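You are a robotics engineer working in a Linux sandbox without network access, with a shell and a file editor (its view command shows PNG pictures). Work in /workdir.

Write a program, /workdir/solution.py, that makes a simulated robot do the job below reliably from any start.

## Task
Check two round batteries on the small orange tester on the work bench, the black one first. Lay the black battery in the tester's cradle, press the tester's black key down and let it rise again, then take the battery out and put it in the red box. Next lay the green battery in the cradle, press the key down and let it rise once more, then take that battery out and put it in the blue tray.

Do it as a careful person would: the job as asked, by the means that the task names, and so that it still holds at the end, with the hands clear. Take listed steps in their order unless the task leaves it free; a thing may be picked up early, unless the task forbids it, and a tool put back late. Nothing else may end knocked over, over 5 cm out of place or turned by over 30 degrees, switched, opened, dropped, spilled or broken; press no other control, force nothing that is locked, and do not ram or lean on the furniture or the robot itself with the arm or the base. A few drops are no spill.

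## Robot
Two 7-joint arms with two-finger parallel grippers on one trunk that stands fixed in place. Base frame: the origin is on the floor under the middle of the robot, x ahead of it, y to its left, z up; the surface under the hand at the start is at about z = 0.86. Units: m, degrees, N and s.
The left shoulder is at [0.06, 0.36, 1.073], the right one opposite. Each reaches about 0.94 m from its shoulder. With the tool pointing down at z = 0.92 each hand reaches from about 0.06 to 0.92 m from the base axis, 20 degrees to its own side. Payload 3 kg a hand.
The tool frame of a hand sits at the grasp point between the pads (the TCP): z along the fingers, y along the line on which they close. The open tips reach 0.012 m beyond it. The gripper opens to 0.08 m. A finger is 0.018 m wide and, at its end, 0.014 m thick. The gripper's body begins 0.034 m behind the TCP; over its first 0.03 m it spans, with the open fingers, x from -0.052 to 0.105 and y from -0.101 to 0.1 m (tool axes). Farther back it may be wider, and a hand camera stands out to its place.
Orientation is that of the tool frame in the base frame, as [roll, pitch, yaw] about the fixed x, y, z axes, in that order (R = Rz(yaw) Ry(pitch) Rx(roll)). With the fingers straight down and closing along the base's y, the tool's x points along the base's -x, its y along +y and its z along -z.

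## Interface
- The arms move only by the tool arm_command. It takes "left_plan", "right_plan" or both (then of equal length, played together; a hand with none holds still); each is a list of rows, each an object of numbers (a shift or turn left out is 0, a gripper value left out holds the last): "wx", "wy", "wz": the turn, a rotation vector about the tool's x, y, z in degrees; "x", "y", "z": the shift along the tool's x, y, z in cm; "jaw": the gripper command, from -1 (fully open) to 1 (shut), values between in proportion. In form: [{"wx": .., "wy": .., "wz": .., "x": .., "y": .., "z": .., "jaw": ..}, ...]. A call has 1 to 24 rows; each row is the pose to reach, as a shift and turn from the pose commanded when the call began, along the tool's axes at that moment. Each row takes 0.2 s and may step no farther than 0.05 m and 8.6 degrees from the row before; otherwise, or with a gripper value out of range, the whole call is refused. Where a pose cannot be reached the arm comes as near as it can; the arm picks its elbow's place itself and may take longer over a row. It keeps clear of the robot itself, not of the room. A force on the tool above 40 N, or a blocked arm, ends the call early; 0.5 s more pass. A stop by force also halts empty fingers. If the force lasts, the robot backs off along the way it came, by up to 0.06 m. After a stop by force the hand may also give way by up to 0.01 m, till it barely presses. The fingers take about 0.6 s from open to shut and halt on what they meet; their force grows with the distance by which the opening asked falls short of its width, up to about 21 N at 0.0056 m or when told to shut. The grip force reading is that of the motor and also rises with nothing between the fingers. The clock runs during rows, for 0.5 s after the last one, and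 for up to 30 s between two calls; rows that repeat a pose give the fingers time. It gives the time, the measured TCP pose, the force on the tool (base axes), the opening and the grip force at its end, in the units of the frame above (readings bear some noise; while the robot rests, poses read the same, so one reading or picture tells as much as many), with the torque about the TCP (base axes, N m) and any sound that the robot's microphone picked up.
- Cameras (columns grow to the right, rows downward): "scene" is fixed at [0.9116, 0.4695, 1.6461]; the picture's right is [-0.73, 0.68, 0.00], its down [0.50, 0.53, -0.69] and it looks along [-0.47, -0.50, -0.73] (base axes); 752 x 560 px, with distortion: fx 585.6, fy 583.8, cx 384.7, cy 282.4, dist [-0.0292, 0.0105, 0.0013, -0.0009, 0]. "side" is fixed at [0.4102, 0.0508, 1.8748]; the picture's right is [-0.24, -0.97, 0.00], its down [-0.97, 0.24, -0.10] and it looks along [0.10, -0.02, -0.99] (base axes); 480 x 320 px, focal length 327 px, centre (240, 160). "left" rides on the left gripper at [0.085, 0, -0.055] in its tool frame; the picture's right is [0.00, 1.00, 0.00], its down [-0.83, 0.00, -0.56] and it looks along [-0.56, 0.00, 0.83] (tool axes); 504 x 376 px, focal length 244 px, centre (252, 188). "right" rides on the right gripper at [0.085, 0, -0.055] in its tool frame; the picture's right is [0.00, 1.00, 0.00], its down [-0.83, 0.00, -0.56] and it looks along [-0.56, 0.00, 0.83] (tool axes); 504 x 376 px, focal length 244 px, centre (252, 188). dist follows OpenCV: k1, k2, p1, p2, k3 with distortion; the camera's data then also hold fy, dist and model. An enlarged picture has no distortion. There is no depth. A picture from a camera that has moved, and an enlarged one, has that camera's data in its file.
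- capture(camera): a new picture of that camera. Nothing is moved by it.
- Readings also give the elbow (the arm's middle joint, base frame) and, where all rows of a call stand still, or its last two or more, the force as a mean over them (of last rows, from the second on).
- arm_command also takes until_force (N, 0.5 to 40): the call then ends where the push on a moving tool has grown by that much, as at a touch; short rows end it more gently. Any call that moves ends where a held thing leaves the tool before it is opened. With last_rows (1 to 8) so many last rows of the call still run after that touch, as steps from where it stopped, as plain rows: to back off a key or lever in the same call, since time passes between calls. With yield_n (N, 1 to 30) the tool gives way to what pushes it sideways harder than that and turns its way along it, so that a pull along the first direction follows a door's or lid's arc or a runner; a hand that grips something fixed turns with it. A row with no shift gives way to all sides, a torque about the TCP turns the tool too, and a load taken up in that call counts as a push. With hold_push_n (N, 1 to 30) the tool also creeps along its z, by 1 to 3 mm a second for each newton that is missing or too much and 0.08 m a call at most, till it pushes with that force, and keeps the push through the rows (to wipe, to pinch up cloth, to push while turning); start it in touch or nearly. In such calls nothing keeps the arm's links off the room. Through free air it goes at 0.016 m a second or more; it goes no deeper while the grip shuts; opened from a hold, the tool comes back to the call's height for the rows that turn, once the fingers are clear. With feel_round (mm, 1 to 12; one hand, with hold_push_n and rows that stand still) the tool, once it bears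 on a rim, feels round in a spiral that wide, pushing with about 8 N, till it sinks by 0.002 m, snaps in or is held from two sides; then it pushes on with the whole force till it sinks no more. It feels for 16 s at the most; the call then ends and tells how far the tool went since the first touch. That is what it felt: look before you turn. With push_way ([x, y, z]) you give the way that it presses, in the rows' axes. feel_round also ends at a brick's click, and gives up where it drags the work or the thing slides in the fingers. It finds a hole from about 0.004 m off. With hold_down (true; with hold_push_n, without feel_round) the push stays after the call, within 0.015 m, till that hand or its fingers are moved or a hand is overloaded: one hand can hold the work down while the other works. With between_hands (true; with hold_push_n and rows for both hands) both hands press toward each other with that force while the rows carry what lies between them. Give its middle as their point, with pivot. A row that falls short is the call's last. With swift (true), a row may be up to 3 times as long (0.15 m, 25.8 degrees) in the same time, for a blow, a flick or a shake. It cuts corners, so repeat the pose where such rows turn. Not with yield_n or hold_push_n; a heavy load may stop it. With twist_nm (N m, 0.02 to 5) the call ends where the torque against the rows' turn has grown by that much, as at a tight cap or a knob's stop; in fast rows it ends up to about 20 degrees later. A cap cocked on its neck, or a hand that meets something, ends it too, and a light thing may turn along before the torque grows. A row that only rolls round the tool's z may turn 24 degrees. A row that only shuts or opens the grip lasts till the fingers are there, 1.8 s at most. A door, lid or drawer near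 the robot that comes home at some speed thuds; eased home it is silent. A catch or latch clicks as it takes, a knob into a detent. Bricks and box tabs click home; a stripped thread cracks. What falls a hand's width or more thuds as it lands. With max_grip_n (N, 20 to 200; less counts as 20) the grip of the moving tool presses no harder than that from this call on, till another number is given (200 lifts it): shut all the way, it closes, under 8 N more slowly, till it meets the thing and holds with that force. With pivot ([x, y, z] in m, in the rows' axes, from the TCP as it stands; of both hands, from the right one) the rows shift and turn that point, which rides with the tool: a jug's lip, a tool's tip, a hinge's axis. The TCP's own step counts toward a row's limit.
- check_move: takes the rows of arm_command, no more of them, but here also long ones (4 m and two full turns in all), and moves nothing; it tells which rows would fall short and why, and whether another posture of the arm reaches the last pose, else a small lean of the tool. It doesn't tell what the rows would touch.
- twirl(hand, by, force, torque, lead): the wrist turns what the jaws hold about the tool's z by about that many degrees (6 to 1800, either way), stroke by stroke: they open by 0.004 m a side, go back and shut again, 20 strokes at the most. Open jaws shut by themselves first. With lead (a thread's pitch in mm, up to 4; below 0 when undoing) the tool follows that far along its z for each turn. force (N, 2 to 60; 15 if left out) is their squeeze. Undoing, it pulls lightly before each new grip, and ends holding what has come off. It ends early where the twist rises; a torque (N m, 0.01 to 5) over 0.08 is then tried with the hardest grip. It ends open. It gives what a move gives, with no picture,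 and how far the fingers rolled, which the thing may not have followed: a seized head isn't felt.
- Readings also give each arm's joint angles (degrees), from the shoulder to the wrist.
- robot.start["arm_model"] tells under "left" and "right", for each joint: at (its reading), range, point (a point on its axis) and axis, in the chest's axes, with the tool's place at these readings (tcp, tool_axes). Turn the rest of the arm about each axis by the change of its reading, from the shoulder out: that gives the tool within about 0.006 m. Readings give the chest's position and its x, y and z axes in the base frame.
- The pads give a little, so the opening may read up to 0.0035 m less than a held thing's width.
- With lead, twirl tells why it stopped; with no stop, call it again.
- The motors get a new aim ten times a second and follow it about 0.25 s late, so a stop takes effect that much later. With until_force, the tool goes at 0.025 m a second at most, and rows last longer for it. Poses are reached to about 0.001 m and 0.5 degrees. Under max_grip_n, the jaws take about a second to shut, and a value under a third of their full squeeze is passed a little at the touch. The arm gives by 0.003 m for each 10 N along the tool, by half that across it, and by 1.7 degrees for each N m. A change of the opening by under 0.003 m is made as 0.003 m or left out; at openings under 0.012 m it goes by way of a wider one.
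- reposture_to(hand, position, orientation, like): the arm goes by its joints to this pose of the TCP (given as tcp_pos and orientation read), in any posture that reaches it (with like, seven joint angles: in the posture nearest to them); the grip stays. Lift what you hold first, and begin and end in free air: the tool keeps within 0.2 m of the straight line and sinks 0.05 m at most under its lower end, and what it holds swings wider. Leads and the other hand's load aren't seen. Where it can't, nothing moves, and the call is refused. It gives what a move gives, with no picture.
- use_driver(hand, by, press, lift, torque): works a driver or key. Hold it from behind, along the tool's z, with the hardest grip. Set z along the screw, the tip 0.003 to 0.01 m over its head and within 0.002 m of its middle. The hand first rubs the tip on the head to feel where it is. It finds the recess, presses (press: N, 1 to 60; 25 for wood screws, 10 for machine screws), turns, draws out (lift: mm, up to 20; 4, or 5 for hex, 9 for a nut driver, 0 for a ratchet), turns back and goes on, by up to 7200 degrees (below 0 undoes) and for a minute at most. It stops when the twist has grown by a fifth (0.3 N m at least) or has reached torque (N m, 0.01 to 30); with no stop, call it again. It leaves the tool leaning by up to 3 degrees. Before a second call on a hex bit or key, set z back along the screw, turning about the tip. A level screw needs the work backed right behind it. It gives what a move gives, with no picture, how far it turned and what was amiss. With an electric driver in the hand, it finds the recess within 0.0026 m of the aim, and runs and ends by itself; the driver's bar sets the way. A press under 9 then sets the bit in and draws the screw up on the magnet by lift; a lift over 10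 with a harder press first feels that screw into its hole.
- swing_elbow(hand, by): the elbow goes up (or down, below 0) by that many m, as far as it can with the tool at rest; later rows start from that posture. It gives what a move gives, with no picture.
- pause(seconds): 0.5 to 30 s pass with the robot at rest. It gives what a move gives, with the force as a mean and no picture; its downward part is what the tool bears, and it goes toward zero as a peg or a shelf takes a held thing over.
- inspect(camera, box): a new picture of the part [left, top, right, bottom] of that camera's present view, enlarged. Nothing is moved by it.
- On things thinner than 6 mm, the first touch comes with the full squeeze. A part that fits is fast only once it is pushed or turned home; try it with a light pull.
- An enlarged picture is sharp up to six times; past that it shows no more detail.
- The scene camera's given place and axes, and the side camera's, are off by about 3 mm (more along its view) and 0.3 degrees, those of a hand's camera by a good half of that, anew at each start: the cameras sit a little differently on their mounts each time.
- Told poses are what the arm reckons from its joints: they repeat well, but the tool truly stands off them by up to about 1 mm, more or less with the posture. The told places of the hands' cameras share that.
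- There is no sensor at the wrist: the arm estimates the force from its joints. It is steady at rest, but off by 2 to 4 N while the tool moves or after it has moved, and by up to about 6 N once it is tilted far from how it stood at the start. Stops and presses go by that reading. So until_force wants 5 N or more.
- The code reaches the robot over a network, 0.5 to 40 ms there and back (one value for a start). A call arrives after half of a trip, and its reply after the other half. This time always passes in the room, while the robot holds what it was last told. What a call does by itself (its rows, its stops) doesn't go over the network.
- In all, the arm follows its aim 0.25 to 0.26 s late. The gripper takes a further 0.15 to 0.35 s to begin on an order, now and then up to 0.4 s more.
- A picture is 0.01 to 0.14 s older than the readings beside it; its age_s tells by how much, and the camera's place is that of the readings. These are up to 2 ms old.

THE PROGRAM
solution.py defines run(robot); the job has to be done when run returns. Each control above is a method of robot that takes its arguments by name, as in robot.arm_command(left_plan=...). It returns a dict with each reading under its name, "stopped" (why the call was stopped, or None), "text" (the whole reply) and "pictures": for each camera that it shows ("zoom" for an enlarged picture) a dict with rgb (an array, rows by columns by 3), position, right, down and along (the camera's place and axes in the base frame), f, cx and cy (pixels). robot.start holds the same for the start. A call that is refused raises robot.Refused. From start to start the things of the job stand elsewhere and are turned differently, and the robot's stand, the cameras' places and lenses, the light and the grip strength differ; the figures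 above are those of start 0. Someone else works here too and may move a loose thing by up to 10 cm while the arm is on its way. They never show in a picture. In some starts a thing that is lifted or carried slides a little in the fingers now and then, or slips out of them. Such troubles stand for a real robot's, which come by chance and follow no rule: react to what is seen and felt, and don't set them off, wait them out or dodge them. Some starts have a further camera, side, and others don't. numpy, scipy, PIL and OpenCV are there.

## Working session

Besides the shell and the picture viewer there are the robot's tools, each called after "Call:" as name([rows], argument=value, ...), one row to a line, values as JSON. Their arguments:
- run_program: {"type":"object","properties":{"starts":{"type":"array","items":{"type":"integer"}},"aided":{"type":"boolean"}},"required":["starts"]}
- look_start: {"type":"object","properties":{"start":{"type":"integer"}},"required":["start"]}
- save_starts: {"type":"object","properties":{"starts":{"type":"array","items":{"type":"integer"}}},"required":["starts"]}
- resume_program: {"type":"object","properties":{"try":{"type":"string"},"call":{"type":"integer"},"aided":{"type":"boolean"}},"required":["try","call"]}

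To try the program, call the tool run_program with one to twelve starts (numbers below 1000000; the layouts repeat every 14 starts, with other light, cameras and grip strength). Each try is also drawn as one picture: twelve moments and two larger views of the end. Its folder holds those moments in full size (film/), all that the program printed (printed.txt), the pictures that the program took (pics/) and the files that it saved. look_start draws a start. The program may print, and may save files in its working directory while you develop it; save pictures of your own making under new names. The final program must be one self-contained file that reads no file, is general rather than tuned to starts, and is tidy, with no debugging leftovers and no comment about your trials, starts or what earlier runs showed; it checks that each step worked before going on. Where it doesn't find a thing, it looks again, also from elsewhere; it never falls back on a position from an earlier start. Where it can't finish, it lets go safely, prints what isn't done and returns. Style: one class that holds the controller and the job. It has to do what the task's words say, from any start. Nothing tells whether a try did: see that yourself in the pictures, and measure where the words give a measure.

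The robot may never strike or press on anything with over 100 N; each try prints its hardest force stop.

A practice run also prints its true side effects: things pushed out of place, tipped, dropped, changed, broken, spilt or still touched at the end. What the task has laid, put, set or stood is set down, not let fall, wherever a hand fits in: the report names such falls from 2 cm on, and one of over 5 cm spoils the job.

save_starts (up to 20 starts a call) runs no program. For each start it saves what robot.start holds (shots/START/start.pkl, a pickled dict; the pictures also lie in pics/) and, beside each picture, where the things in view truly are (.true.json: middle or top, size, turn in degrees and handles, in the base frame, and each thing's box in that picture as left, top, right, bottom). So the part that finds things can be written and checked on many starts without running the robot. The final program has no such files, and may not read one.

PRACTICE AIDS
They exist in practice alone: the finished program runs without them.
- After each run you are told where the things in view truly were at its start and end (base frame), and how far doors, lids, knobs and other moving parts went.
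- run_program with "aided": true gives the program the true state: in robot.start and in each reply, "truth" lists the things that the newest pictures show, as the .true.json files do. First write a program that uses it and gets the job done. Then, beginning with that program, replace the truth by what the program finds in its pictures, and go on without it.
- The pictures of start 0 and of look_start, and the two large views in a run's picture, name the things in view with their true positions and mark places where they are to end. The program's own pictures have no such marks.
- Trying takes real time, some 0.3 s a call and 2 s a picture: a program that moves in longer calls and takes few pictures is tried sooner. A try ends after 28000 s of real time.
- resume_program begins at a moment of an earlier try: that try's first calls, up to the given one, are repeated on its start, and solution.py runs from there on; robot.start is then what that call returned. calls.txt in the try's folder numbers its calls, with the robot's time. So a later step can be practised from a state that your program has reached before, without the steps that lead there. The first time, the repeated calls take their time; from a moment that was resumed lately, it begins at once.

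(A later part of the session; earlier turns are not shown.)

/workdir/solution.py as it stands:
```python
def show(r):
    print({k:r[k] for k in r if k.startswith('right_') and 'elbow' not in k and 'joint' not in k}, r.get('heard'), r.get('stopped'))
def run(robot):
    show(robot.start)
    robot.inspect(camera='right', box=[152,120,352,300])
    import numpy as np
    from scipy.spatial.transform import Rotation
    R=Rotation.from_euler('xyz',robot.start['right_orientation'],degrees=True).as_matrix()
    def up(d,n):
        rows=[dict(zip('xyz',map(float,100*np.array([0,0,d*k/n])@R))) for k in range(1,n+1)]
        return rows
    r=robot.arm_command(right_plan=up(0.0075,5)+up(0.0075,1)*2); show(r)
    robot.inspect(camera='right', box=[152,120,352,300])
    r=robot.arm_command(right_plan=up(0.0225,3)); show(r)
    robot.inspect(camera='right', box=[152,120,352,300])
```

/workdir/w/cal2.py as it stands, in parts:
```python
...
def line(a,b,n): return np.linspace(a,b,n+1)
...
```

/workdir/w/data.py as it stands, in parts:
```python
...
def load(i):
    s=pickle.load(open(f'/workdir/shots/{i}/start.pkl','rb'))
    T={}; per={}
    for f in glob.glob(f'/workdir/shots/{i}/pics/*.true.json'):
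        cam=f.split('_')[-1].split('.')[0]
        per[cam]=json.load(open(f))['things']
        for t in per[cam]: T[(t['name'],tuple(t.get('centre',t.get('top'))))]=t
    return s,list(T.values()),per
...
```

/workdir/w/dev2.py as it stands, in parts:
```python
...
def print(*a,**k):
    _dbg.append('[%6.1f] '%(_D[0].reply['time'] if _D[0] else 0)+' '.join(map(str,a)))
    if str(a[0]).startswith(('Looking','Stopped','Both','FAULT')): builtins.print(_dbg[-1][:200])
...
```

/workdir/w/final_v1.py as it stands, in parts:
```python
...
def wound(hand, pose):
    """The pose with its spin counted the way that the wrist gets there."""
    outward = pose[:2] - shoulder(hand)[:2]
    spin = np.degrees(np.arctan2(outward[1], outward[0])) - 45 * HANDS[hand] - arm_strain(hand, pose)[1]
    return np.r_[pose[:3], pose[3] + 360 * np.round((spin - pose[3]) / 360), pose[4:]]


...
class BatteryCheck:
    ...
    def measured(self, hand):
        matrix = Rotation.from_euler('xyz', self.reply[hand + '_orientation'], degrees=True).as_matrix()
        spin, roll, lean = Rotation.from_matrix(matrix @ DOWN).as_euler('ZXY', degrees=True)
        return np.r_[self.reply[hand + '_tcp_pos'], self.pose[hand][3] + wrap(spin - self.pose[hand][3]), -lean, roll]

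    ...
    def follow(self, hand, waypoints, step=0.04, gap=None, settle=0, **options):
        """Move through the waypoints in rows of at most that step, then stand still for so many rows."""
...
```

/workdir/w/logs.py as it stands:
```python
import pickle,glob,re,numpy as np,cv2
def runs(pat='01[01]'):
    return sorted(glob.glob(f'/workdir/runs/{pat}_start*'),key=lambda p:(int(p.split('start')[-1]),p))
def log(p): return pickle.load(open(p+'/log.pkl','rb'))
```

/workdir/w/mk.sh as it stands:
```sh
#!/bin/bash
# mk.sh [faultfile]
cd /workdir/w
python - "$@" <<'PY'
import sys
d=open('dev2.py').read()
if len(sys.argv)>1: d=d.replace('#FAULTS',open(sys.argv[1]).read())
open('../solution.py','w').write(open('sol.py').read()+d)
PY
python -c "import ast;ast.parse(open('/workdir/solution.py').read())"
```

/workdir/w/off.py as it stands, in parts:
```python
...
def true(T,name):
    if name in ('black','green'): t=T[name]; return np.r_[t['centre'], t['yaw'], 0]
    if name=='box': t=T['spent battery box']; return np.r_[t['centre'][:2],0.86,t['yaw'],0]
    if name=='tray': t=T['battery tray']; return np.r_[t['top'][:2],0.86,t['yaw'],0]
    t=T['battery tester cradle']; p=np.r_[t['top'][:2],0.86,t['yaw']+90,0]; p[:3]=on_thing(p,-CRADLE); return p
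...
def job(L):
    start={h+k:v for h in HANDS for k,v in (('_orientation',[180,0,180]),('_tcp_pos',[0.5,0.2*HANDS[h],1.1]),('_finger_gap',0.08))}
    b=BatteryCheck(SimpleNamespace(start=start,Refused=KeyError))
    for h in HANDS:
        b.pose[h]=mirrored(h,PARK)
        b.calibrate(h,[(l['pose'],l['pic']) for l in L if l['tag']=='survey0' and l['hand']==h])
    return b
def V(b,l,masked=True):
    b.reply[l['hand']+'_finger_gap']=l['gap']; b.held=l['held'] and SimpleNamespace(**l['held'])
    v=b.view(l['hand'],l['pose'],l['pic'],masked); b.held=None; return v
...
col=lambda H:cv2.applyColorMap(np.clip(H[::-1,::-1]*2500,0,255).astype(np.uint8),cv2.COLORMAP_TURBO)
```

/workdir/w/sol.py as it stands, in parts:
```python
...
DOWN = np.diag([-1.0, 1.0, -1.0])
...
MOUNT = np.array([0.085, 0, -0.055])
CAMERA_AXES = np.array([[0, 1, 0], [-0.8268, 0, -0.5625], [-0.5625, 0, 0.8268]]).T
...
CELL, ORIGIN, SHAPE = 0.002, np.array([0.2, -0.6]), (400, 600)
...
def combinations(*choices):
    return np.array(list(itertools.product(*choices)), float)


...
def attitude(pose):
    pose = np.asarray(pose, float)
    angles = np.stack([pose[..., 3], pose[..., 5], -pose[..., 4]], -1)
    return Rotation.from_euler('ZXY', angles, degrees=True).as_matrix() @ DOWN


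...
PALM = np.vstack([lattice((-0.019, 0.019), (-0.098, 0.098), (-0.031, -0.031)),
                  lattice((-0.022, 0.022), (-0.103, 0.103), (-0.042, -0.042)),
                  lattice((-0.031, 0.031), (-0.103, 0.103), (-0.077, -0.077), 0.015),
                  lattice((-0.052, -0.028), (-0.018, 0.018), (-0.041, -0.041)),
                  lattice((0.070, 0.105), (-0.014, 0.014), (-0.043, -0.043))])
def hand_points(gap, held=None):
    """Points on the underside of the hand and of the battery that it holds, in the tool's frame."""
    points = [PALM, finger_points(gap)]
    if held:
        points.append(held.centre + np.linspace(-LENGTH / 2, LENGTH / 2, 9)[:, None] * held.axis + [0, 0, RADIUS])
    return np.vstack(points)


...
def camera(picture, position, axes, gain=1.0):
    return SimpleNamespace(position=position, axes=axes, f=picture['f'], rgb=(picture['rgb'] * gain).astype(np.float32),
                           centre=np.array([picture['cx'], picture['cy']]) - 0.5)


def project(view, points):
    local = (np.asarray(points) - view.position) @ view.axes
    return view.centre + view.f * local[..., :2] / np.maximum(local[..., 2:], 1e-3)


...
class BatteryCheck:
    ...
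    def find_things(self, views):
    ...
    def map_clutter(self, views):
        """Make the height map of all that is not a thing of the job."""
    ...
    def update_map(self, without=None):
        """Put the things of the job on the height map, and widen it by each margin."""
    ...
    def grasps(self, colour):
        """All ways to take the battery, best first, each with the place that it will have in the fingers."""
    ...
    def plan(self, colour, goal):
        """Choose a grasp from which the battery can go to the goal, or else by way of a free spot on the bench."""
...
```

```bash
cd /workdir; cat w/dev2.py; ls runs/033_start113/film runs/033_start113/pics; w/mk.sh
```

```text
import pickle, traceback, builtins, time as _time
_dbg=[]; _jl=[]; _D=[None]
def print(*a,**k):
    _dbg.append('[%6.1f] '%(_D[0].reply['time'] if _D[0] else 0)+' '.join(map(str,a)))
    if str(a[0]).startswith(('Looking','Stopped','Both','FAULT')): builtins.print(_dbg[-1][:200])
def _r(v,n=1): return np.round(np.asarray(v,float),n).tolist()
def _err(q,t,sym=False):
    d=q[:3]-t[:3]; return _r(np.r_[1e3*d@direction(t[3]),1e3*d@direction(t[3]+90),1e3*d[2],wrap(2*(q[3]-t[3]))/2 if sym else wrap(q[3]-t[3]),q[4]-t[4]])
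def TRACE(name,score,quality,pose):
    d=_D[0]; n=d.held.colour if name=='held' else name
    try: e=_err(pose,d.true(n),n in CONTAINERS)
    except KeyError: e=_r(pose,4)
    print('      see',name,'s %.2f q %.2f'%(score,quality),e)
class Dev(BatteryCheck):
    def __init__(s, robot):
        super().__init__(robot); s.log=[]; s.tag='start'; s.truth={}; s.learn(robot.start); s.n={}
    def learn(s, rep):
        for t in rep.get('truth', []):
            n=t['name']
            if n=='rechargeable battery':
                if 'green' not in s.truth:
                    if t['centre'][2]<0.869: s.truth['green']=t
                    continue
                if t['tilt']==0 and t['centre'][2]==0.87 and t['yaw'] in (-177.0,-174.0): s.truth['tray%d'%t['yaw']]=t
                elif t['centre'][2]==0.87 and any(k.startswith('tray-') and abs(v['yaw']-t['yaw'])<3 for k,v in s.truth.items()): pass
                else: s.truth['green']=t
            elif n=='battery': s.truth['black']=t
            elif n=='battery tray':
                if 'top' in t: s.truth[n]=t
            elif n=='soap scrap': pass
            else: s.truth[n]=t
    def true(s, name):
        T=s.truth
        if name in ('black','green'): t=T[name]; return np.r_[t['centre'], t['yaw'], 0]
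        if name=='box': t=T['spent battery box']; return np.r_[t['centre'][:2],0.86,t['yaw'],0]
        if name=='tray': t=T['battery tray']; return np.r_[t['top'][:2],0.86,t['yaw'],0]
        t=T['battery tester cradle']; p=np.r_[t['top'][:2],0.86,t['yaw']+90,0]; p[:3]=on_thing(p,-CRADLE); return p
    def keep(s,hand,pic,key):
        s.log.append(dict(tag=s.tag,pic=pic,key=key,hand=hand,truth=dict(s.truth),pose=s.measured(hand),gap=s.reply[hand+'_finger_gap'],time=s.reply['time'],held=s.held and dict(vars(s.held)),things={k:v.copy() for k,v in s.things.items()}))
    def shot(s,hand):
        rep=s.robot.capture(camera=hand); s.learn(rep); s.keep(hand,rep['pictures'][hand],hand)
        return s.measured(hand),rep['pictures'][hand]
    def view(s,hand,pose,picture,masked=True):
        if picture['f']!=s.robot.start['pictures'][hand]['f']: s.keep(hand,picture,'zoom')
        return super().view(hand,pose,picture,masked)
    def count(s,k):
        s.n[k]=s.n.get(k,0)+1; return s.n[k]
    def follow(s,hand,*a,**k):
        try: super().follow(hand,*a,**k)
        finally:
            old=dict(s.truth); s.learn(s.reply)
            _jl.append('%6.1f %-14s %-5s %s %s %s'%(s.reply['time'],s.tag,hand,_r(s.measured(hand),2),_r(s.reply[hand+'_joint angles'],0),_r(s.reply[hand+'_elbow'],2)))
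            if s.reply.get('heard'): print('   heard', s.reply['heard'])
            F=s.reply[hand+'_ft_force']
            if np.linalg.norm(F)>14 or s.reply['stopped']: print('   FORCE',F,s.reply['stopped'],s.tag,_r(s.measured(hand),4))
            if s.reply[hand+'_elbow'][2]<1.15: print('   ELBOW',s.reply[hand+'_elbow'],s.tag)
            for k,v in s.truth.items():
                if k in old and 'size' in v and not (s.held and k==s.held.colour):
                    a,b=(np.array(t.get('centre',t.get('top'))) for t in (old[k],v))
                    if np.linalg.norm(a-b)>0.006: print('   MOVED',k,a,b,old[k].get('yaw'),v.get('yaw'),s.tag,{h:_r(s.pose[h][:3],2) for h in HANDS})
    def survey(s):
        s.tag='survey%d'%(s.count('survey')-1); print(s.tag); t=_time.process_time(); super().survey(); print('   cpu',round(_time.process_time()-t,1))
        s.maps=getattr(s,'maps',[])+[({k:v.copy() for k,v in s.things.items()},s.clutter.copy())]
    def measure_battery(s,colour,hand,lookouts):
        s.tag='battery_'+colour; print('   look',colour,hand); super().measure_battery(colour,hand,lookouts)
    def measure_thing(s,name,hand):
        s.tag='goal_'+name; super().measure_thing(name,hand)
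    def measure_held(s):
        s.tag='held_'+s.held.colour; c=s.held.centre; super().measure_held(); print('      in hand',_r(c*1e3),'->',_r(s.held.centre*1e3),'gap',s.reply[s.held.hand+'_finger_gap'])
    def read_display(s,hand):
        s.tag='display'; p=super().read_display(hand); s.patches=getattr(s,'patches',[])+[p]
        print('      display',[round(float(likeness(q,p)),3) for q in s.patches[(len(s.patches)-1)//3*3:-1]],s.reply[hand+'_ft_force'],_r(s.measured(hand),4)); return p
    def plan(s, colour, goal):
        t=_time.process_time(); g=super().plan(colour,goal); print('plan',colour,goal,'->',g.goal,g.hand,_r(g.pose,3),g.gap,round(g.cost,1),'cpu',round(_time.process_time()-t,1)); return g
    def release_pose(s,near=None):
        p=super().release_pose(near); print('   release',s.held.goal,_r(p,4)); return p
    def touch_down(s,hand,z):
        t=super().touch_down(hand,z); print('   touch',round(1e3*(t-z),1),s.reply[hand+'_ft_force']); return t
    def set_gap(s,hand,gap):
        super().set_gap(hand,gap); print('   gap',round(gap,3),s.reply[hand+'_finger_gap'],s.reply[hand+'_ft_force'])
#FAULTS
def run(robot):
    d=_D[0]=Dev(robot)
    try: d.run()
    except Exception: print(traceback.format_exc()); builtins.print('FAILED',_dbg[-1][-300:])
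    open('dbg.txt','w').write('\n'.join(_dbg)+'\n')
    open('joints.txt','w').write('\n'.join(_jl)+'\n')
    pickle.dump(d.log,open('log.pkl','wb')); pickle.dump(getattr(d,'maps',[]),open('maps.pkl','wb'))
runs/033_start113/film:
00_0s.png
01_6s.png
02_18s.png
03_24s.png
04_31s.png
05_37s.png
06_49s.png
07_56s.png
08_69s.png
09_74s.png
10_86s.png
11_87s.png

runs/033_start113/pics:
056_zoom.json
056_zoom.png
059_zoom.json
059_zoom.png
061_zoom.json
061_zoom.png
```

View /workdir/runs/033_start113/film.png

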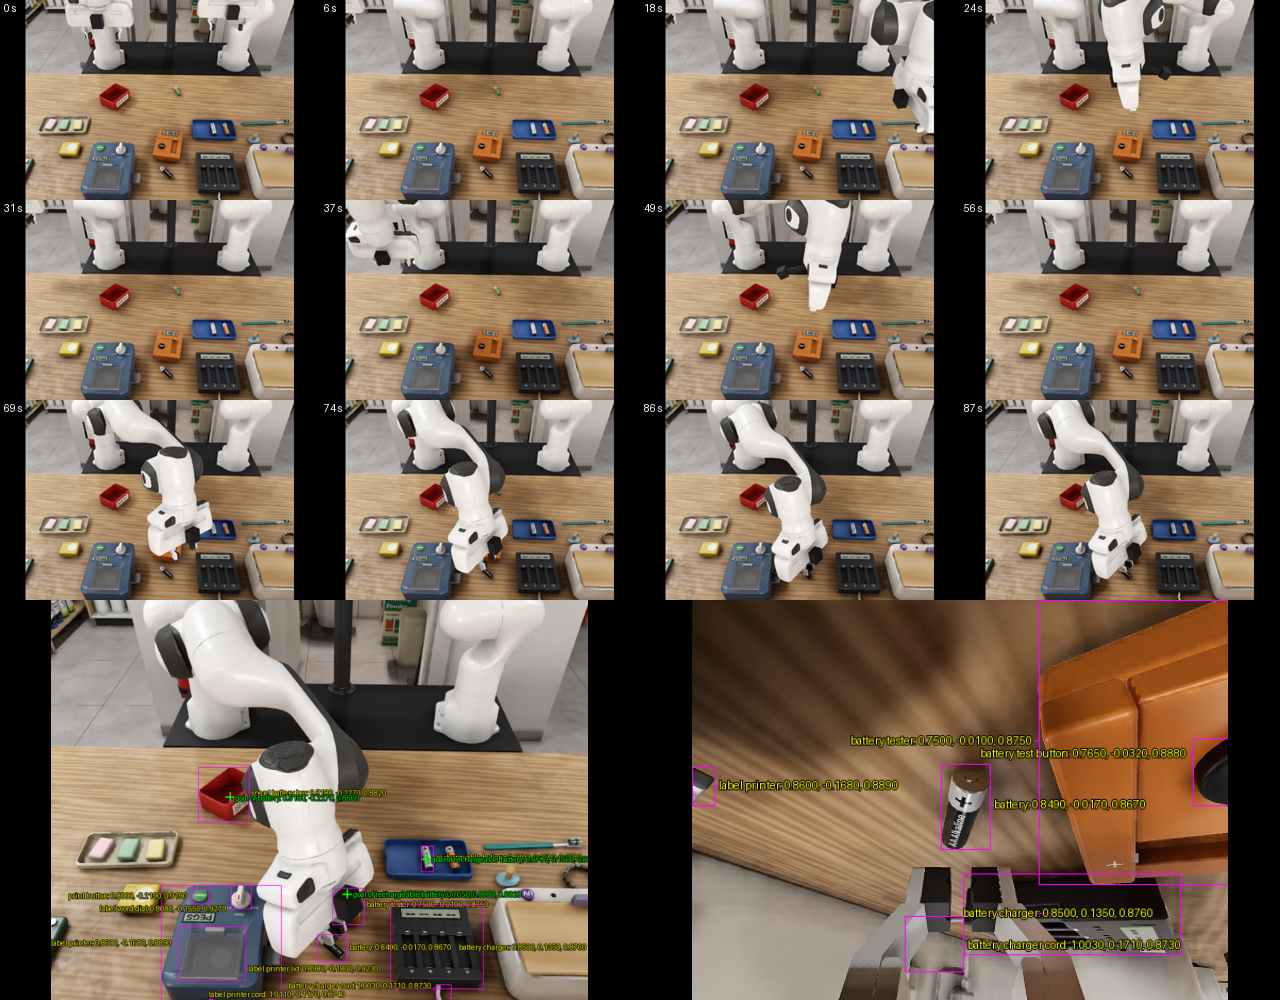

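Call:
run_program(starts=[113], aided=true)

```text
start 113: the program ran to its end; ended at 314 s after 189 calls; force stops 0; side effects: none; picture: runs/034_start113/film.png
truly, at the start (base frame, m): battery middle [0.847, -0.015, 0.867], turned -134.0 degrees; battery tester cradle top [0.765, 0.008, 0.882], turned -98.0 degrees; battery test button middle [0.765, -0.032, 0.888], slid to -0.0 (shut 0.0, open 0.003); spent battery box middle [0.518, -0.227, 0.882], turned 147.0 degrees; rechargeable battery middle [0.456, 0.025, 0.867], turned -162.0 degrees; battery tray top [0.67, 0.15, 0.863], turned -90.0 degrees; soap scrap middle [0.66, -0.34, 0.868], turned 98.0 degrees; rechargeable battery middle [0.67, 0.15, 0.87], turned -177.0 degrees; rechargeable battery middle [0.67, 0.195, 0.87], turned -174.0 degrees; soap scrap middle [0.66, -0.39, 0.868], turned 90.0 degrees; battery tray middle [0.67, 0.15, 0.868], turned -90.0 degrees; print button middle [0.8, -0.218, 0.919], slid to -0.0 (shut 0.0, open 0.003); soap scrap dish middle [0.66, -0.39, 0.867], turned -87.0 degrees; label word dial middle [0.808, -0.154, 0.927], turned to -0.0 degrees (shut -60.0, open 60.0); soap scrap middle [0.66, -0.44, 0.868], turned 82.0 degrees; toothbrush middle [0.63, 0.352, 0.867], turned 94.0 degrees
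truly, at the end (base frame, m): battery middle [0.519, -0.226, 0.87], turned 57.0 degrees; battery tester cradle top [0.765, 0.008, 0.882], turned -98.0 degrees; battery test button middle [0.765, -0.032, 0.888], slid to -0.0 (shut 0.0, open 0.003); spent battery box middle [0.518, -0.227, 0.882], turned 147.0 degrees; rechargeable battery middle [0.67, 0.11, 0.87], turned 60.0 degrees; battery tray top [0.67, 0.15, 0.863], turned -90.0 degrees; torch switch middle [0.691, -0.71, 0.904], slid to -0.0 (shut 0.0, open 0.012); soap scrap middle [0.66, -0.44, 0.868], turned 82.0 degrees
truly, parts that move: battery test button slides from 0 (shut) to 3 (open) mm: -0 at the start, -0 to 3 on the way, -0 at the end; print button slides from 0 (shut) to 3 (open) mm: -0 at the start, -0 to -0 on the way, -0 at the end; label word dial turns from -60 (shut) to 60 (open) degrees: -0 at the start, -0 to -0 on the way, -0 at the end; uv steriliser start button slides from 0 (shut) to 3 (open) mm: -0 at the start, -0 to -0 on the way, -0 at the end; torch crank turns from 0 (shut) to 360 (open) degrees: 0 at the start, 0 to 0 on the way, 0 at the end; bench inner left top drawer slides from 0 (shut) to 347 (open) mm: 0 at the start, 0 to 0 on the way, 0 at the end; uv steriliser lid turns from 0 (shut) to 105 (open) degrees: -0 at the start, -0 to -0 on the way, -0 at the end; ultrasonic cleaner start button slides from 0 (shut) to 3 (open) mm: -0 at the start, -0 to -0 on the way, -0 at the end
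[ 307.5] Both batteries are checked and put away.
```

```bash
cd /workdir; ls runs | tail -5; sed -n 1,32p runs/034_start113/dbg.txt | cut -c1-190; ls runs/034_start113; diff <(head -c 100000 w/final_v1.py | wc -l) <(wc -l < solution.py)
```

```text
032_start123
032_start124
032_start125
033_start113
034_start113
[   0.0] survey0
[  56.2]       see tester s 0.78 q 1.00 [-0.2, 0.3, -0.7, -0.0, 0.0]
[  56.2]       see box s 0.86 q 0.86 [-0.1, 0.4, -0.6, 0.1, 0.0]
[  56.2]       see tray s 0.88 q 1.00 [-0.3, -0.0, -0.4, 0.1, 0.0]
[  56.2]       see black s 0.34 q 0.91 [-0.7, 0.5, -0.8, 0.8, 1.1]
[  56.2]       see green s 0.70 q 1.00 [-0.5, -0.1, -0.7, 0.1, -0.1]
[  56.2]    cpu 7.4
[  56.2] plan black tester -> bench right [0.849, -0.012, 0.877, 397.764, 20.0, -6.0] 0.022 15.8 cpu 0.1
[  56.2]    look black right
[  69.2]    ELBOW [0.3468, -0.2191, 1.137] battery_black
[  70.8]    ELBOW [0.3539, -0.2399, 1.1471] battery_black
[  70.8]       see black s 0.47 q 0.91 [-0.8, 0.4, -0.3, -0.3, 0.1]
[  70.8]       see black s 0.47 q 0.91 [-0.8, 0.4, -0.3, -0.3, 0.2]
[  70.8] plan black tester -> bench right [0.849, -0.012, 0.877, 396.737, 20.0, -6.0] 0.022 15.2 cpu 0.1
[  72.4]    ELBOW [0.3549, -0.239, 1.1439] battery_black
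[  74.7]    ELBOW [0.358, -0.237, 1.128] battery_black
[  75.8]    ELBOW [0.3581, -0.2368, 1.1271] battery_black
[  78.3]    ELBOW [0.3591, -0.2371, 1.1208] battery_black
[  78.3]    touch 0.4 [-0.8, -0.4, 2.3]
[  80.0]    ELBOW [0.3591, -0.2371, 1.1208] battery_black
[  80.0]    gap 0.0 0.0125 [0.1, 0.0, 3.5]
[  82.1]    ELBOW [0.358, -0.2367, 1.1261] battery_black
[  83.2]    ELBOW [0.3559, -0.238, 1.1371] battery_black
[  83.2]    release bench [0.5776, -0.0593, 0.8773, 165.0, 20.0, 0.0]
[  88.6]       see held s 1.00 q 0.69 [-0.8, -0.2, 1.0, 0.9, -1.8]
[  88.6]       in hand [6.0, 0.0, 9.1] -> [6.5, 0.3, 7.8] gap 0.0125
[  88.6]    release bench [0.5761, -0.0586, 0.877, 165.0, 16.0, 0.0]
[  98.6]    gap 0.022 0.0226 [0.2, -0.9, 0.0]
[ 101.6]    look black right
[ 104.5]       see black s 0.53 q 0.95 [0.2, 0.2, -0.0, -0.6, 0.4]
[ 104.5]       see black s 0.53 q 0.95 [0.2, 0.2, -0.0, -0.6, 0.4]
[ 104.5] plan black tester -> tester right [0.585, -0.061, 0.873, 344.385, 8.0, 0.0] 0.022 1.2 cpu 0.4
calls.txt
dbg.txt
film
film.png
joints.txt
log.pkl
maps.pkl
pics
printed.txt
solution.py
1c1
< 1027
---
> 1123
```

```bash
cd /workdir; cat runs/031_start113/pics/005_left.json; echo; cat w/off.py | head -60; python - <<'PY'
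import json,glob
seen={}
for f in glob.glob('/workdir/shots/1/**/*.true.json',recursive=True)+glob.glob('/workdir/shots/1/*.true.json'):
    d=json.load(open(f))
    for t in (d if isinstance(d,list) else d.get('things',d.get('truth',[]))):
        if any(k in t['name'] for k in ('label','print','charger','uv')): seen[t['name']]={k:v for k,v in t.items() if k not in('box','name')}
for k,v in seen.items(): print(k,v)
PY
```

```text
{"position": [0.3329, 0.2192, 1.1951], "right": [0.0015, 1.0, -0.0031], "down": [0.9439, -0.0005, 0.3301], "along": [0.3301, -0.0034, -0.9439], "f": 244.4, "cx": 252.0, "cy": 188.0, "age_s": 0.039}
"""offline harness: real vision code on logged pictures"""
import sys,time,pickle,glob,os,warnings
sys.path.insert(0,'/workdir/w')
import sol; from sol import *; from mont import montage
from logs import runs,log
np.set_printoptions(precision=2,suppress=True,linewidth=220)
def true(T,name):
    if name in ('black','green'): t=T[name]; return np.r_[t['centre'], t['yaw'], 0]
    if name=='box': t=T['spent battery box']; return np.r_[t['centre'][:2],0.86,t['yaw'],0]
    if name=='tray': t=T['battery tray']; return np.r_[t['top'][:2],0.86,t['yaw'],0]
    t=T['battery tester cradle']; p=np.r_[t['top'][:2],0.86,t['yaw']+90,0]; p[:3]=on_thing(p,-CRADLE); return p
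def err(q,t,sym=False):
    d=q[:3]-t[:3]; return np.r_[1e3*d@direction(t[3]),1e3*d@direction(t[3]+90),1e3*d[2],wrap(2*(q[3]-t[3]))/2 if sym else wrap(q[3]-t[3]),q[4]-t[4]]
def job(L):
    start={h+k:v for h in HANDS for k,v in (('_orientation',[180,0,180]),('_tcp_pos',[0.5,0.2*HANDS[h],1.1]),('_finger_gap',0.08))}
    b=BatteryCheck(SimpleNamespace(start=start,Refused=KeyError))
    for h in HANDS:
        b.pose[h]=mirrored(h,PARK)
        b.calibrate(h,[(l['pose'],l['pic']) for l in L if l['tag']=='survey0' and l['hand']==h])
    return b
def V(b,l,masked=True):
    b.reply[l['hand']+'_finger_gap']=l['gap']; b.held=l['held'] and SimpleNamespace(**l['held'])
    v=b.view(l['hand'],l['pose'],l['pic'],masked); b.held=None; return v
def show(v,name=None,pose=None,k=1):
    im=cv2.resize(np.clip(np.nan_to_num(v.rgb),0,255).astype(np.uint8)[:,:,::-1],None,fx=k,fy=k)
    if name:
        for a,c in (project(v,edges(name,pose,v)[0])+0.5)*k-0.5: cv2.line(im,tuple(np.rint(a*16).astype(int)),tuple(np.rint(c*16).astype(int)),(255,0,255),1,cv2.LINE_AA,4)
    return im
col=lambda H:cv2.applyColorMap(np.clip(H[::-1,::-1]*2500,0,255).astype(np.uint8),cv2.COLORMAP_TURBO)
print button {'centre': [0.8, -0.218, 0.919], 'handles': [[0.8, -0.218, 0.923]], 'moves': 'slides', 'axis': [0.0, 0.0, -1.0], 'now': -0.0, 'shut_open': [0.0, 0.003]}
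label word dial {'centre': [0.808, -0.154, 0.927], 'handles': [[0.808, -0.154, 0.935]], 'moves': 'turns', 'axis': [0.0, 0.0, -1.0], 'pivot': [0.808, -0.154, 0.919], 'now': -0.0, 'shut_open': [-60.0, 60.0]}
uv steriliser start button {'centre': [0.797, 0.275, 0.934], 'handles': [[0.797, 0.275, 0.938]], 'moves': 'slides', 'axis': [0.0, 0.0, -1.0], 'now': -0.0, 'shut_open': [0.0, 0.003]}
```

```bash
cd /workdir; cat > w/t8.py <<'EOF'
"""rebuild the survey of an unaided run from its pics folder"""
import sys,json,glob,os
sys.path.insert(0,'/workdir/w')
from off import *
def load(d):
    L=[]
    for f in sorted(glob.glob(d+'/pics/*.json')):
        n=os.path.basename(f)
        if n.startswith('000') : continue
        j=json.load(open(f)); hand=n[4:-5]
        if hand=='zoom': break
        ax=np.array([j['right'],j['down'],j['along']]).T
        fr=Rotation.from_matrix(ax@CAMERA_AXES.T).as_matrix()
        spin,roll,lean=Rotation.from_matrix(fr@DOWN).as_euler('ZXY',degrees=True)
        pose=np.r_[np.array(j['position'])-fr@MOUNT,spin,-lean,roll]
        j['rgb']=cv2.imread(f[:-5]+'.png')[:,:,::-1].copy()
        L.append(dict(tag='survey0',hand=hand,pose=pose,pic=j,gap=0.08,held=None))
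    return L
def build(L):
    b=job(L); views=[V(b,l) for l in L if l['tag']=='survey0']
    b.find_things(views); b.map_clutter(views); b.update_map(); return b,views
if __name__=='__main__':
    b,views=build(load('runs/031_start113'))
    print(b.things)
    g=b.plan('black','tester'); print(g.hand,g.pose,g.cost,g.goal)
    for x in b.grasps('black')[:12]: print(x.hand,np.round(x.pose,3).tolist(),round(x.cost,1))
    H2=pickle.load(open('runs/034_start113/maps.pkl','rb'))[0][1]
    ims=[]
    for H in (b.clutter,H2):
        im=col(H)
        pts=g.pose[:3]+hand_points(g.gap)@attitude(g.pose).T
        c=np.rint((pts[:,:2]-ORIGIN)/CELL).astype(int)
        im=cv2.resize(im,None,fx=3,fy=3,interpolation=cv2.INTER_NEAREST)
        for i,j in c: cv2.circle(im,(3*(SHAPE[1]-1-j)+1,3*(SHAPE[0]-1-i)+1),1,(255,255,255),-1)
        ims.append(im[0:450,600:1350])
    cv2.imwrite('w/map113.png',np.hstack(ims))
    i0,i1=[int((x-ORIGIN[0])/CELL) for x in (0.77,0.97)]; j0,j1=[int((y-ORIGIN[1])/CELL) for y in (-0.14,-0.05)]
    for H in (b.clutter,H2): print((1e3*H[i0:i1:8,j0:j1:3]).astype(int))
    pickle.dump((b.things,b.clutter),open('w/m113.pkl','wb'))
EOF
python w/t8.py
```

```text
{'tester': array([  0.75,  -0.01,   0.86, 352.09,   0.  ]), 'box': array([  0.52,  -0.23,   0.86, 146.86,   0.  ]), 'tray': array([ 0.67,  0.15,  0.86, 90.02,  0.  ]), 'black': array([  0.85,  -0.01,   0.87, 226.6 ,   1.53]), 'green': array([  0.46,   0.03,   0.87, 198.01,  -0.18])}
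right [  0.85  -0.01   0.88 397.6   20.    -6.  ] 16.050531211830457 bench
right [0.851, -0.012, 0.877, 397.595, 20.0, -6.0] 16.1
right [0.854, -0.007, 0.878, 415.595, 28.0, -6.0] 17.4
right [0.855, -0.007, 0.877, 415.595, 24.0, -6.0] 18.3
right [0.845, -0.018, 0.877, 406.595, 20.0, -6.0] 25.3
right [0.856, -0.007, 0.877, 208.595, -24.0, 6.0] 37.6
[[ 0  0  0  0  0  0  0  0  0  0  0  0  0  0  0]
 [67 67 67 67  0  0  0  0  0  0  0  0  0  0  0]
 [67 67 67 67 67  0  0  0  0  0  0  0  0  0  0]
 [72 67 67 67 67  0  0  0  0  0  0  0  0  0  0]
 [72 67 67 67 67  0  0  0  0  0  0  0  0  0  0]
 [72 67 67 67 67  0  0  0  0  0  0  0  0  0  0]
 [72 67 67 67 67  0  0  0  0  0  0  0  0  0  0]
 [72 67 67 67 67  0  0  0  0  0  0  0  0  0  0]
 [72 67 67 67 67 62 52 52 52  0  0  0  0  0  0]
 [72 67 67 67 67 62 52 52  0  0  0  0  0  0  0]
 [72 67 67 67 67  0  0  0  0  0  0  0  0  0  0]
 [72 67 67 67  0  0  0  0  0  0  0  0  0  0  0]
 [72  0  0  0  0  0  0  0  0  0  0  0  0  0  0]]
[[ 0  0  0  0  0  0  0  0  0  0  0  0  0  0  0]
 [67 67 67 67  0  0  0  0  0  0  0  0  0  0  0]
 [67 67 67 67 67  0  0  0  0  0  0  0  0  0  0]
 [72 67 67 67 67  0  0  0  0  0  0  0  0  0  0]
 [72 67 67 67 67  0  0  0  0  0  0  0  0  0  0]
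 [72 67 67 67 67  0  0  0  0  0  0  0  0  0  0]
 [72 67 67 67 67  0  0  0  0  0  0  0  0  0  0]
 [72 67 67 67 67  0  0  0  0  0  0  0  0  0  0]
 [72 67 67 67 67 62 52 52 47  0  0  0  0  0  0]
 [72 67 67 67 67 62 52 52  0  0  0  0  0  0  0]
 [72 67 67 67 67  0  0  0  0  0  0  0  0  0  0]
 [72 67 67 67  0  0  0  0  0  0  0  0  0  0  0]
 [72  0  0  0  0  0  0  0  0  0  0  0  0  0  0]]
```

View /workdir/w/map113.png

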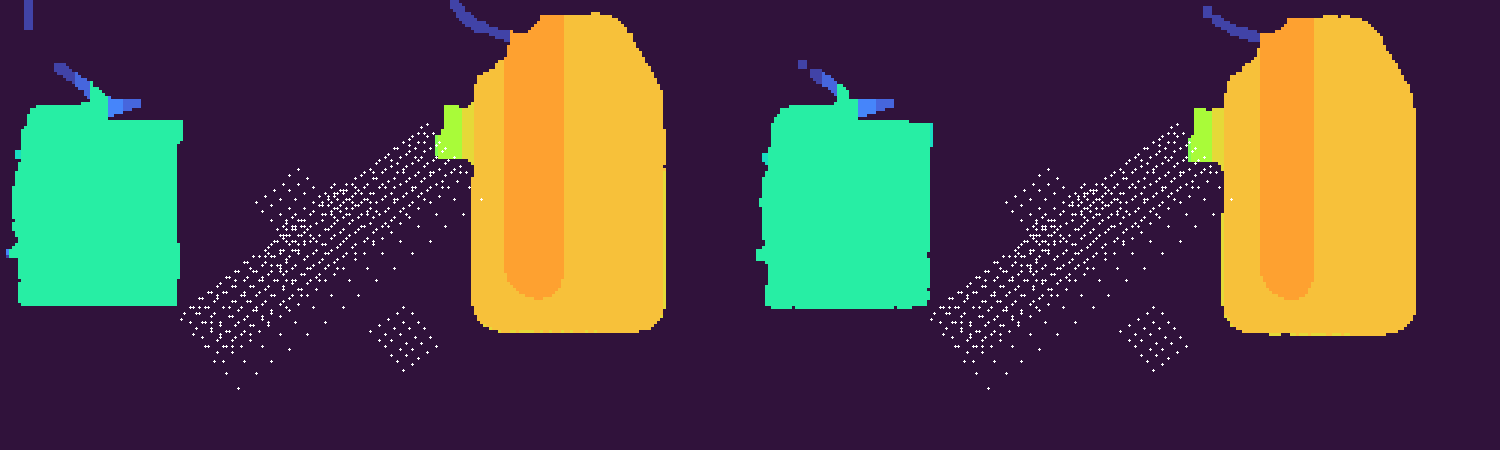

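```bash
cd /workdir; python - <<'PY'
s=open('w/final_v1.py').read()
s+='''

def run(robot):
    print(robot.start['text'][:900])
    b=BatteryCheck(robot)
    r=robot.pause(seconds=0.5); print(r['right_tcp_pos'],r['right_orientation'],r['right_ft_force'],r['right_torque'])
    robot.inspect(camera='side',box=[200,0,400,130])
    b.pose['left']=wound('left',b.measured('left'))
    b.follow('left',[np.array([0.45,0.25,1.05,-20,20,0.]),np.array([0.56,0.10,0.97,-45,45,0.]),np.array([0.60,0.02,0.95,-40,55,0.])],settle=3)
    robot.capture(camera='left')
    robot.inspect(camera='left',box=[130,90,380,280])
'''
open('solution.py','w').write(s)
PY
```

```text
(no output)
```

Call:
resume_program(try="031_start113", call=40)

```text
start 113: the program ran to its end; ended at 86 s after 5 calls; force stops 0; side effects: label printer is still touched; picture: runs/035_start113/film.png
truly, at the start (base frame, m): battery middle [0.847, -0.015, 0.867], turned -134.0 degrees; battery tester cradle top [0.765, 0.008, 0.882], turned -98.0 degrees; battery test button middle [0.765, -0.032, 0.888], slid to -0.0 (shut 0.0, open 0.003); spent battery box middle [0.518, -0.227, 0.882], turned 147.0 degrees; rechargeable battery middle [0.456, 0.025, 0.867], turned -162.0 degrees; battery tray top [0.67, 0.15, 0.863], turned -90.0 degrees; soap scrap middle [0.66, -0.34, 0.868], turned 98.0 degrees; rechargeable battery middle [0.67, 0.15, 0.87], turned -177.0 degrees; rechargeable battery middle [0.67, 0.195, 0.87], turned -174.0 degrees; soap scrap middle [0.66, -0.39, 0.868], turned 90.0 degrees; battery tray middle [0.67, 0.15, 0.868], turned -90.0 degrees; print button middle [0.8, -0.218, 0.919], slid to -0.0 (shut 0.0, open 0.003); soap scrap dish middle [0.66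, -0.39, 0.867], turned -87.0 degrees; label word dial middle [0.808, -0.154, 0.927], turned to -0.0 degrees (shut -60.0, open 60.0); soap scrap middle [0.66, -0.44, 0.868], turned 82.0 degrees; toothbrush middle [0.63, 0.352, 0.867], turned 94.0 degrees
truly, at the end (base frame, m): battery middle [0.847, -0.015, 0.867], turned -134.0 degrees; battery tester cradle top [0.765, 0.008, 0.882], turned -98.0 degrees; battery test button middle [0.765, -0.032, 0.888], slid to -0.0 (shut 0.0, open 0.003); spent battery box middle [0.518, -0.227, 0.882], turned 147.0 degrees; rechargeable battery middle [0.456, 0.025, 0.867], turned -162.0 degrees; battery tray top [0.67, 0.15, 0.863], turned -90.0 degrees; battery tester middle [0.75, -0.01, 0.875], turned -98.0 degrees; battery charger middle [0.85, 0.135, 0.876], turned -90.0 degrees; label word dial middle [0.808, -0.154, 0.927], turned to 0.0 degrees (shut -60.0, open 60.0); label printer middle [0.86, -0.167, 0.889], turned -90.0 degrees; rechargeable battery middle [0.67, 0.15, 0.87], turned -177.0 degrees; battery tray middle [0.67, 0.15, 0.868], turned -90.0 degrees; label printer lid middle [0.898, -0.179, 0.922], turned to -0.0 degrees (shut 0.0, open 105.0); label printer cord middle [1.012, -0.117, 0.874]; rechargeable battery middle [0.67, 0.195, 0.87], turned -174.0 degrees; print button middle [0.8, -0.218, 0.919], slid to -0.0 (shut 0.0, open 0.003)
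truly, parts that move: battery test button slides from 0 (shut) to 3 (open) mm: -0 at the start, -0 to -0 on the way, -0 at the end; print button slides from 0 (shut) to 3 (open) mm: -0 at the start, -0 to -0 on the way, -0 at the end; label word dial turns from -60 (shut) to 60 (open) degrees: -0 at the start, -0 to -0 on the way, 0 at the end; uv steriliser start button slides from 0 (shut) to 3 (open) mm: -0 at the start, -0 to -0 on the way, -0 at the end; torch crank turns from 0 (shut) to 360 (open) degrees: 0 at the start, 0 to 0 on the way, 0 at the end; ultrasonic cleaner start button slides from 0 (shut) to 3 (open) mm: -0 at the start, -0 to -0 on the way, -0 at the end; uv steriliser lid turns from 0 (shut) to 105 (open) degrees: -0 at the start, -0 to -0 on the way, -0 at the end; label printer lid turns from 0 (shut) to 105 (open) degrees: -0 at the start, -0 to -0 on the way, -0 at the end
time: 79.8
left_tcp_pos: [0.3297, 0.6002, 1.1203]
left_orientation: [179.9, 0.0, -179.9]
left_ft_force: [-0.5, 1.1, 2.0]
left_mean force: [-0.48, 1.1, 1.99]
left_torque: [-0.23, -0.07, -0.1]
left_finger_gap: 0.08
left_finger_force: 0.0
left_joint angles: [-11.0, -39.7, -25.5, 144.5, -16.9, 73.0, -26.1]
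left_elbow: [-0.0891, 0.367, 1.3639]
right_tcp_pos: [0.8459, -0.0119, 0.887]
right_orientation: [-172.8, 17.0, -123.1]
right_ft_force: [4.3, 4.8, 14.4]
right_mean force: [4.36, 4.77, 14.41]
right_torque: [-1.81, 1.02, 0.25]
right_finger_gap: 0.027
right_finger_force: 0.1
right_joint angles: [18.2, 68.2, 11.7, 43.2, -8.8, 51.2, -30.5]
right_elbow: [0.3622, -0.243, 1.1149]
right joints allow a turn about the tool's z of: [160.0, -190.0]
chest position: [-0.0001, 0.0002, 1.0732]
chest axes: [[1.0, 0.0, 0.0003], [0.0, 1.0, -0.0002], [-0.0003, 0.0002, 1.0]]
[0.8458, -0.0119, 0.8869] [-172.8, 17.0, -123.1] [4.3, 4.9, 14.4] [-1.81, 1.01, 0.25]
```

```bash
cd /workdir; cp w/final_v1.py solution.py; ls runs/035_start113/pics; python - <<'PY'
import glob
from PIL import Image
fs=sorted(glob.glob('/workdir/runs/035_start113/pics/*.png'))
ims=[Image.open(f) for f in fs]; print([(f[-14:],i.size) for f,i in zip(fs,ims)])
ims=[i.resize((int(i.width*400/i.height),400)) for i in ims]
s=Image.new('RGB',(sum(i.width for i in ims),400)); x=0
for i in ims: s.paste(i,(x,0)); x+=i.width
s.save('/workdir/w/c113.png')
PY
```

```text
055_zoom.json
055_zoom.png
058_left.json
058_left.png
059_zoom.json
059_zoom.png
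[('s/055_zoom.png', (480, 320)), ('s/058_left.png', (504, 376)), ('s/059_zoom.png', (504, 376))]
```

View /workdir/w/c113.png

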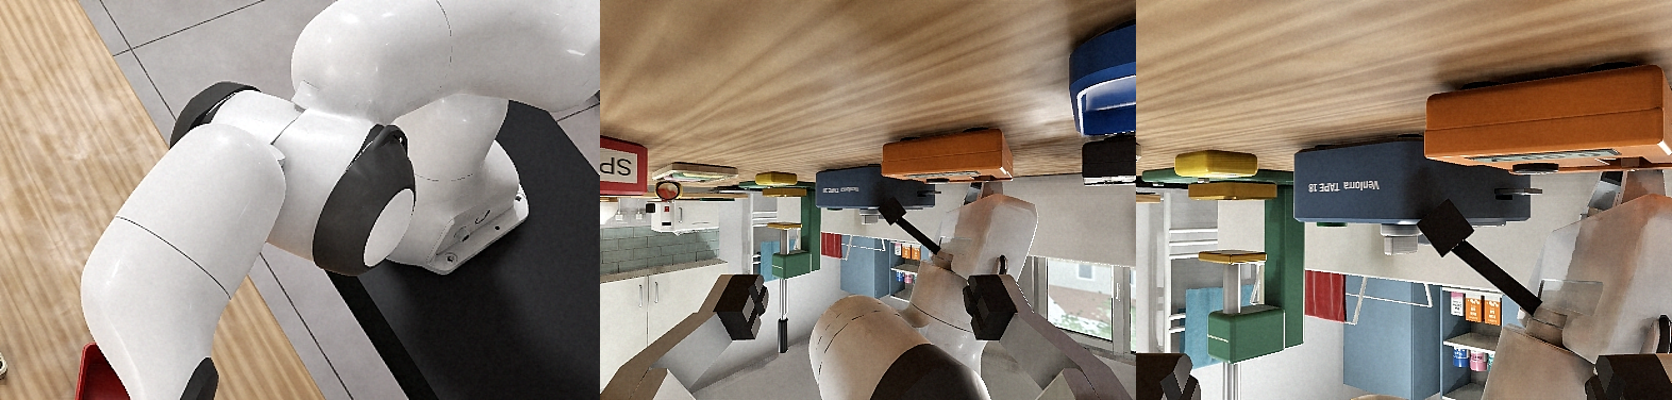

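```bash
cd /workdir; cat > w/t9.py <<'EOF'
import sys,json
sys.path.insert(0,'/workdir/w')
from off import *
j=json.load(open('runs/035_start113/pics/059_zoom.json')); im=cv2.imread('runs/035_start113/pics/059_zoom.png')
j['rgb']=im
v=camera(j,np.array(j['position']),np.array([j['right'],j['down'],j['along']]).T)
R=Rotation.from_euler('xyz',[-172.8,17.0,-123.1],degrees=True).as_matrix(); p=np.array([0.8458,-0.0119,0.8869])
k=5; x0,y0=240,160
big=cv2.resize(im[y0:y0+160,x0:x0+200],None,fx=k,fy=k,interpolation=cv2.INTER_CUBIC)
big=np.clip(255*(big/255.)**0.55,0,255).astype(np.uint8)
def P(q): return ((project(v,p+q@R.T)-[x0,y0]+0.5)*k-0.5).astype(int)
for q in P(PALM[-30:]): cv2.circle(big,tuple(q),2,(0,255,255),-1)
c=MOUNT+combinations((-0.014,0.014),(-0.014,0.014),(-0.026,0.0))@CAMERA_AXES.T
print(c*1e3)
c=P(c)
for a in range(8):
    for b in (1,2,4):
        if not a&b: cv2.line(big,tuple(c[a]),tuple(c[a|b]),(255,0,255),1)
for q in P(np.linspace((0.1,0,-0.06),(0.03,0,-0.13),8)): cv2.circle(big,tuple(q),3,(0,255,0),-1)
cv2.imwrite('w/cube.png',big[:700])
EOF
python w/t9.py
```

```text
[[111.2  -14.   -68.62]
 [ 96.58 -14.   -47.12]
 [ 88.05 -14.   -84.37]
 [ 73.42 -14.   -62.88]
 [111.2   14.   -68.62]
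 [ 96.58  14.   -47.12]
 [ 88.05  14.   -84.37]
 [ 73.42  14.   -62.88]]
```

View /workdir/w/cube.png

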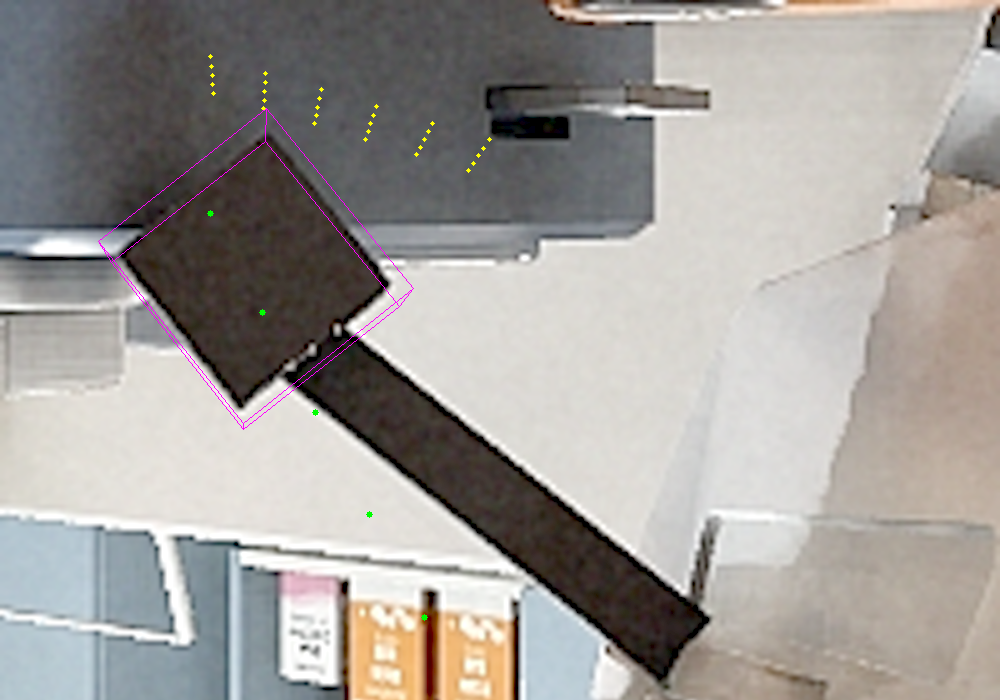

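```bash
cd /workdir; python - <<'PY'
s=open('w/final_v1.py').read()
s+='''

def run(robot):
    b=BatteryCheck(robot)
    b.follow('right',[np.array([0.45,-0.12,1.15,-90,0,0.])],settle=3)
    b.follow('left',[np.array([0.45,0.20,1.10,-90,0,0.]),np.array([0.45,0.20,1.10,-90,60,0.])],settle=3)
    r=robot.inspect(camera='left',box=[152,150,352,330])
    print(r['right_tcp_pos'] if 'right_tcp_pos' in r else b.reply['right_tcp_pos'],b.reply['right_orientation'])
    robot.capture(camera='left')
'''
open('solution.py','w').write(s)
PY
```

```text
(no output)
```

Call:
resume_program(try="031_start113", call=1)

```text
start 113: the program ran to its end; ended at 13 s after 5 calls; force stops 0; side effects: none; picture: runs/036_start113/film.png
truly, at the start (base frame, m): battery middle [0.847, -0.015, 0.867], turned -134.0 degrees; battery tester cradle top [0.765, 0.008, 0.882], turned -98.0 degrees; battery test button middle [0.765, -0.032, 0.888], slid to -0.0 (shut 0.0, open 0.003); spent battery box middle [0.518, -0.227, 0.882], turned 147.0 degrees; rechargeable battery middle [0.456, 0.025, 0.867], turned -162.0 degrees; battery tray top [0.67, 0.15, 0.863], turned -90.0 degrees; soap scrap middle [0.66, -0.34, 0.868], turned 98.0 degrees; rechargeable battery middle [0.67, 0.15, 0.87], turned -177.0 degrees; rechargeable battery middle [0.67, 0.195, 0.87], turned -174.0 degrees; soap scrap middle [0.66, -0.39, 0.868], turned 90.0 degrees; battery tray middle [0.67, 0.15, 0.868], turned -90.0 degrees; print button middle [0.8, -0.218, 0.919], slid to -0.0 (shut 0.0, open 0.003); soap scrap dish middle [0.66, -0.39, 0.867], turned -87.0 degrees; label word dial middle [0.808, -0.154, 0.927], turned to -0.0 degrees (shut -60.0, open 60.0); soap scrap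 middle [0.66, -0.44, 0.868], turned 82.0 degrees; toothbrush middle [0.63, 0.352, 0.867], turned 94.0 degrees
truly, at the end (base frame, m): battery middle [0.847, -0.015, 0.867], turned -134.0 degrees; battery tester cradle top [0.765, 0.008, 0.882], turned -98.0 degrees; battery test button middle [0.765, -0.032, 0.888], slid to -0.0 (shut 0.0, open 0.003); spent battery box middle [0.518, -0.227, 0.882], turned 147.0 degrees; rechargeable battery middle [0.456, 0.025, 0.867], turned -162.0 degrees; battery tray top [0.67, 0.15, 0.863], turned -90.0 degrees; rechargeable battery middle [0.67, 0.195, 0.87], turned -174.0 degrees; rechargeable battery middle [0.67, 0.15, 0.87], turned -177.0 degrees; battery tray middle [0.67, 0.15, 0.868], turned -90.0 degrees; toothbrush middle [0.63, 0.352, 0.867], turned 94.0 degrees; baby soother middle [0.71, 0.285, 0.878], turned 110.0 degrees; uv steriliser start button middle [0.797, 0.275, 0.934], slid to -0.0 (shut 0.0, open 0.003); link bracelet middle [0.71, 0.415, 0.865], turned 90.0 degrees; soap scrap middle [0.66, -0.34, 0.868], turned 98.0 degrees; battery tester middle [0.75, -0.01, 0.875], turned -98.0 degrees; label word dial middle [0.808, -0.154, 0.927], turned to -0.0 degrees (shut -60.0, open 60.0)
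truly, parts that move: battery test button slides from 0 (shut) to 3 (open) mm: -0 at the start, -0 to -0 on the way, -0 at the end; print button slides from 0 (shut) to 3 (open) mm: -0 at the start, -0 to -0 on the way, -0 at the end; label word dial turns from -60 (shut) to 60 (open) degrees: -0 at the start, -0 to -0 on the way, -0 at the end; uv steriliser start button slides from 0 (shut) to 3 (open) mm: -0 at the start, -0 to -0 on the way, -0 at the end; torch crank turns from 0 (shut) to 360 (open) degrees: 0 at the start, 0 to 0 on the way, 0 at the end
[0.4504, -0.1199, 1.15] [179.9, 0.1, 89.9]
```

```bash
cd /workdir; cp w/final_v1.py solution.py; ls runs/036_start113/pics; cat runs/036_start113/printed.txt
```

```text
007_zoom.json
007_zoom.png
008_left.json
008_left.png
[0.4504, -0.1199, 1.15] [179.9, 0.1, 89.9]
```

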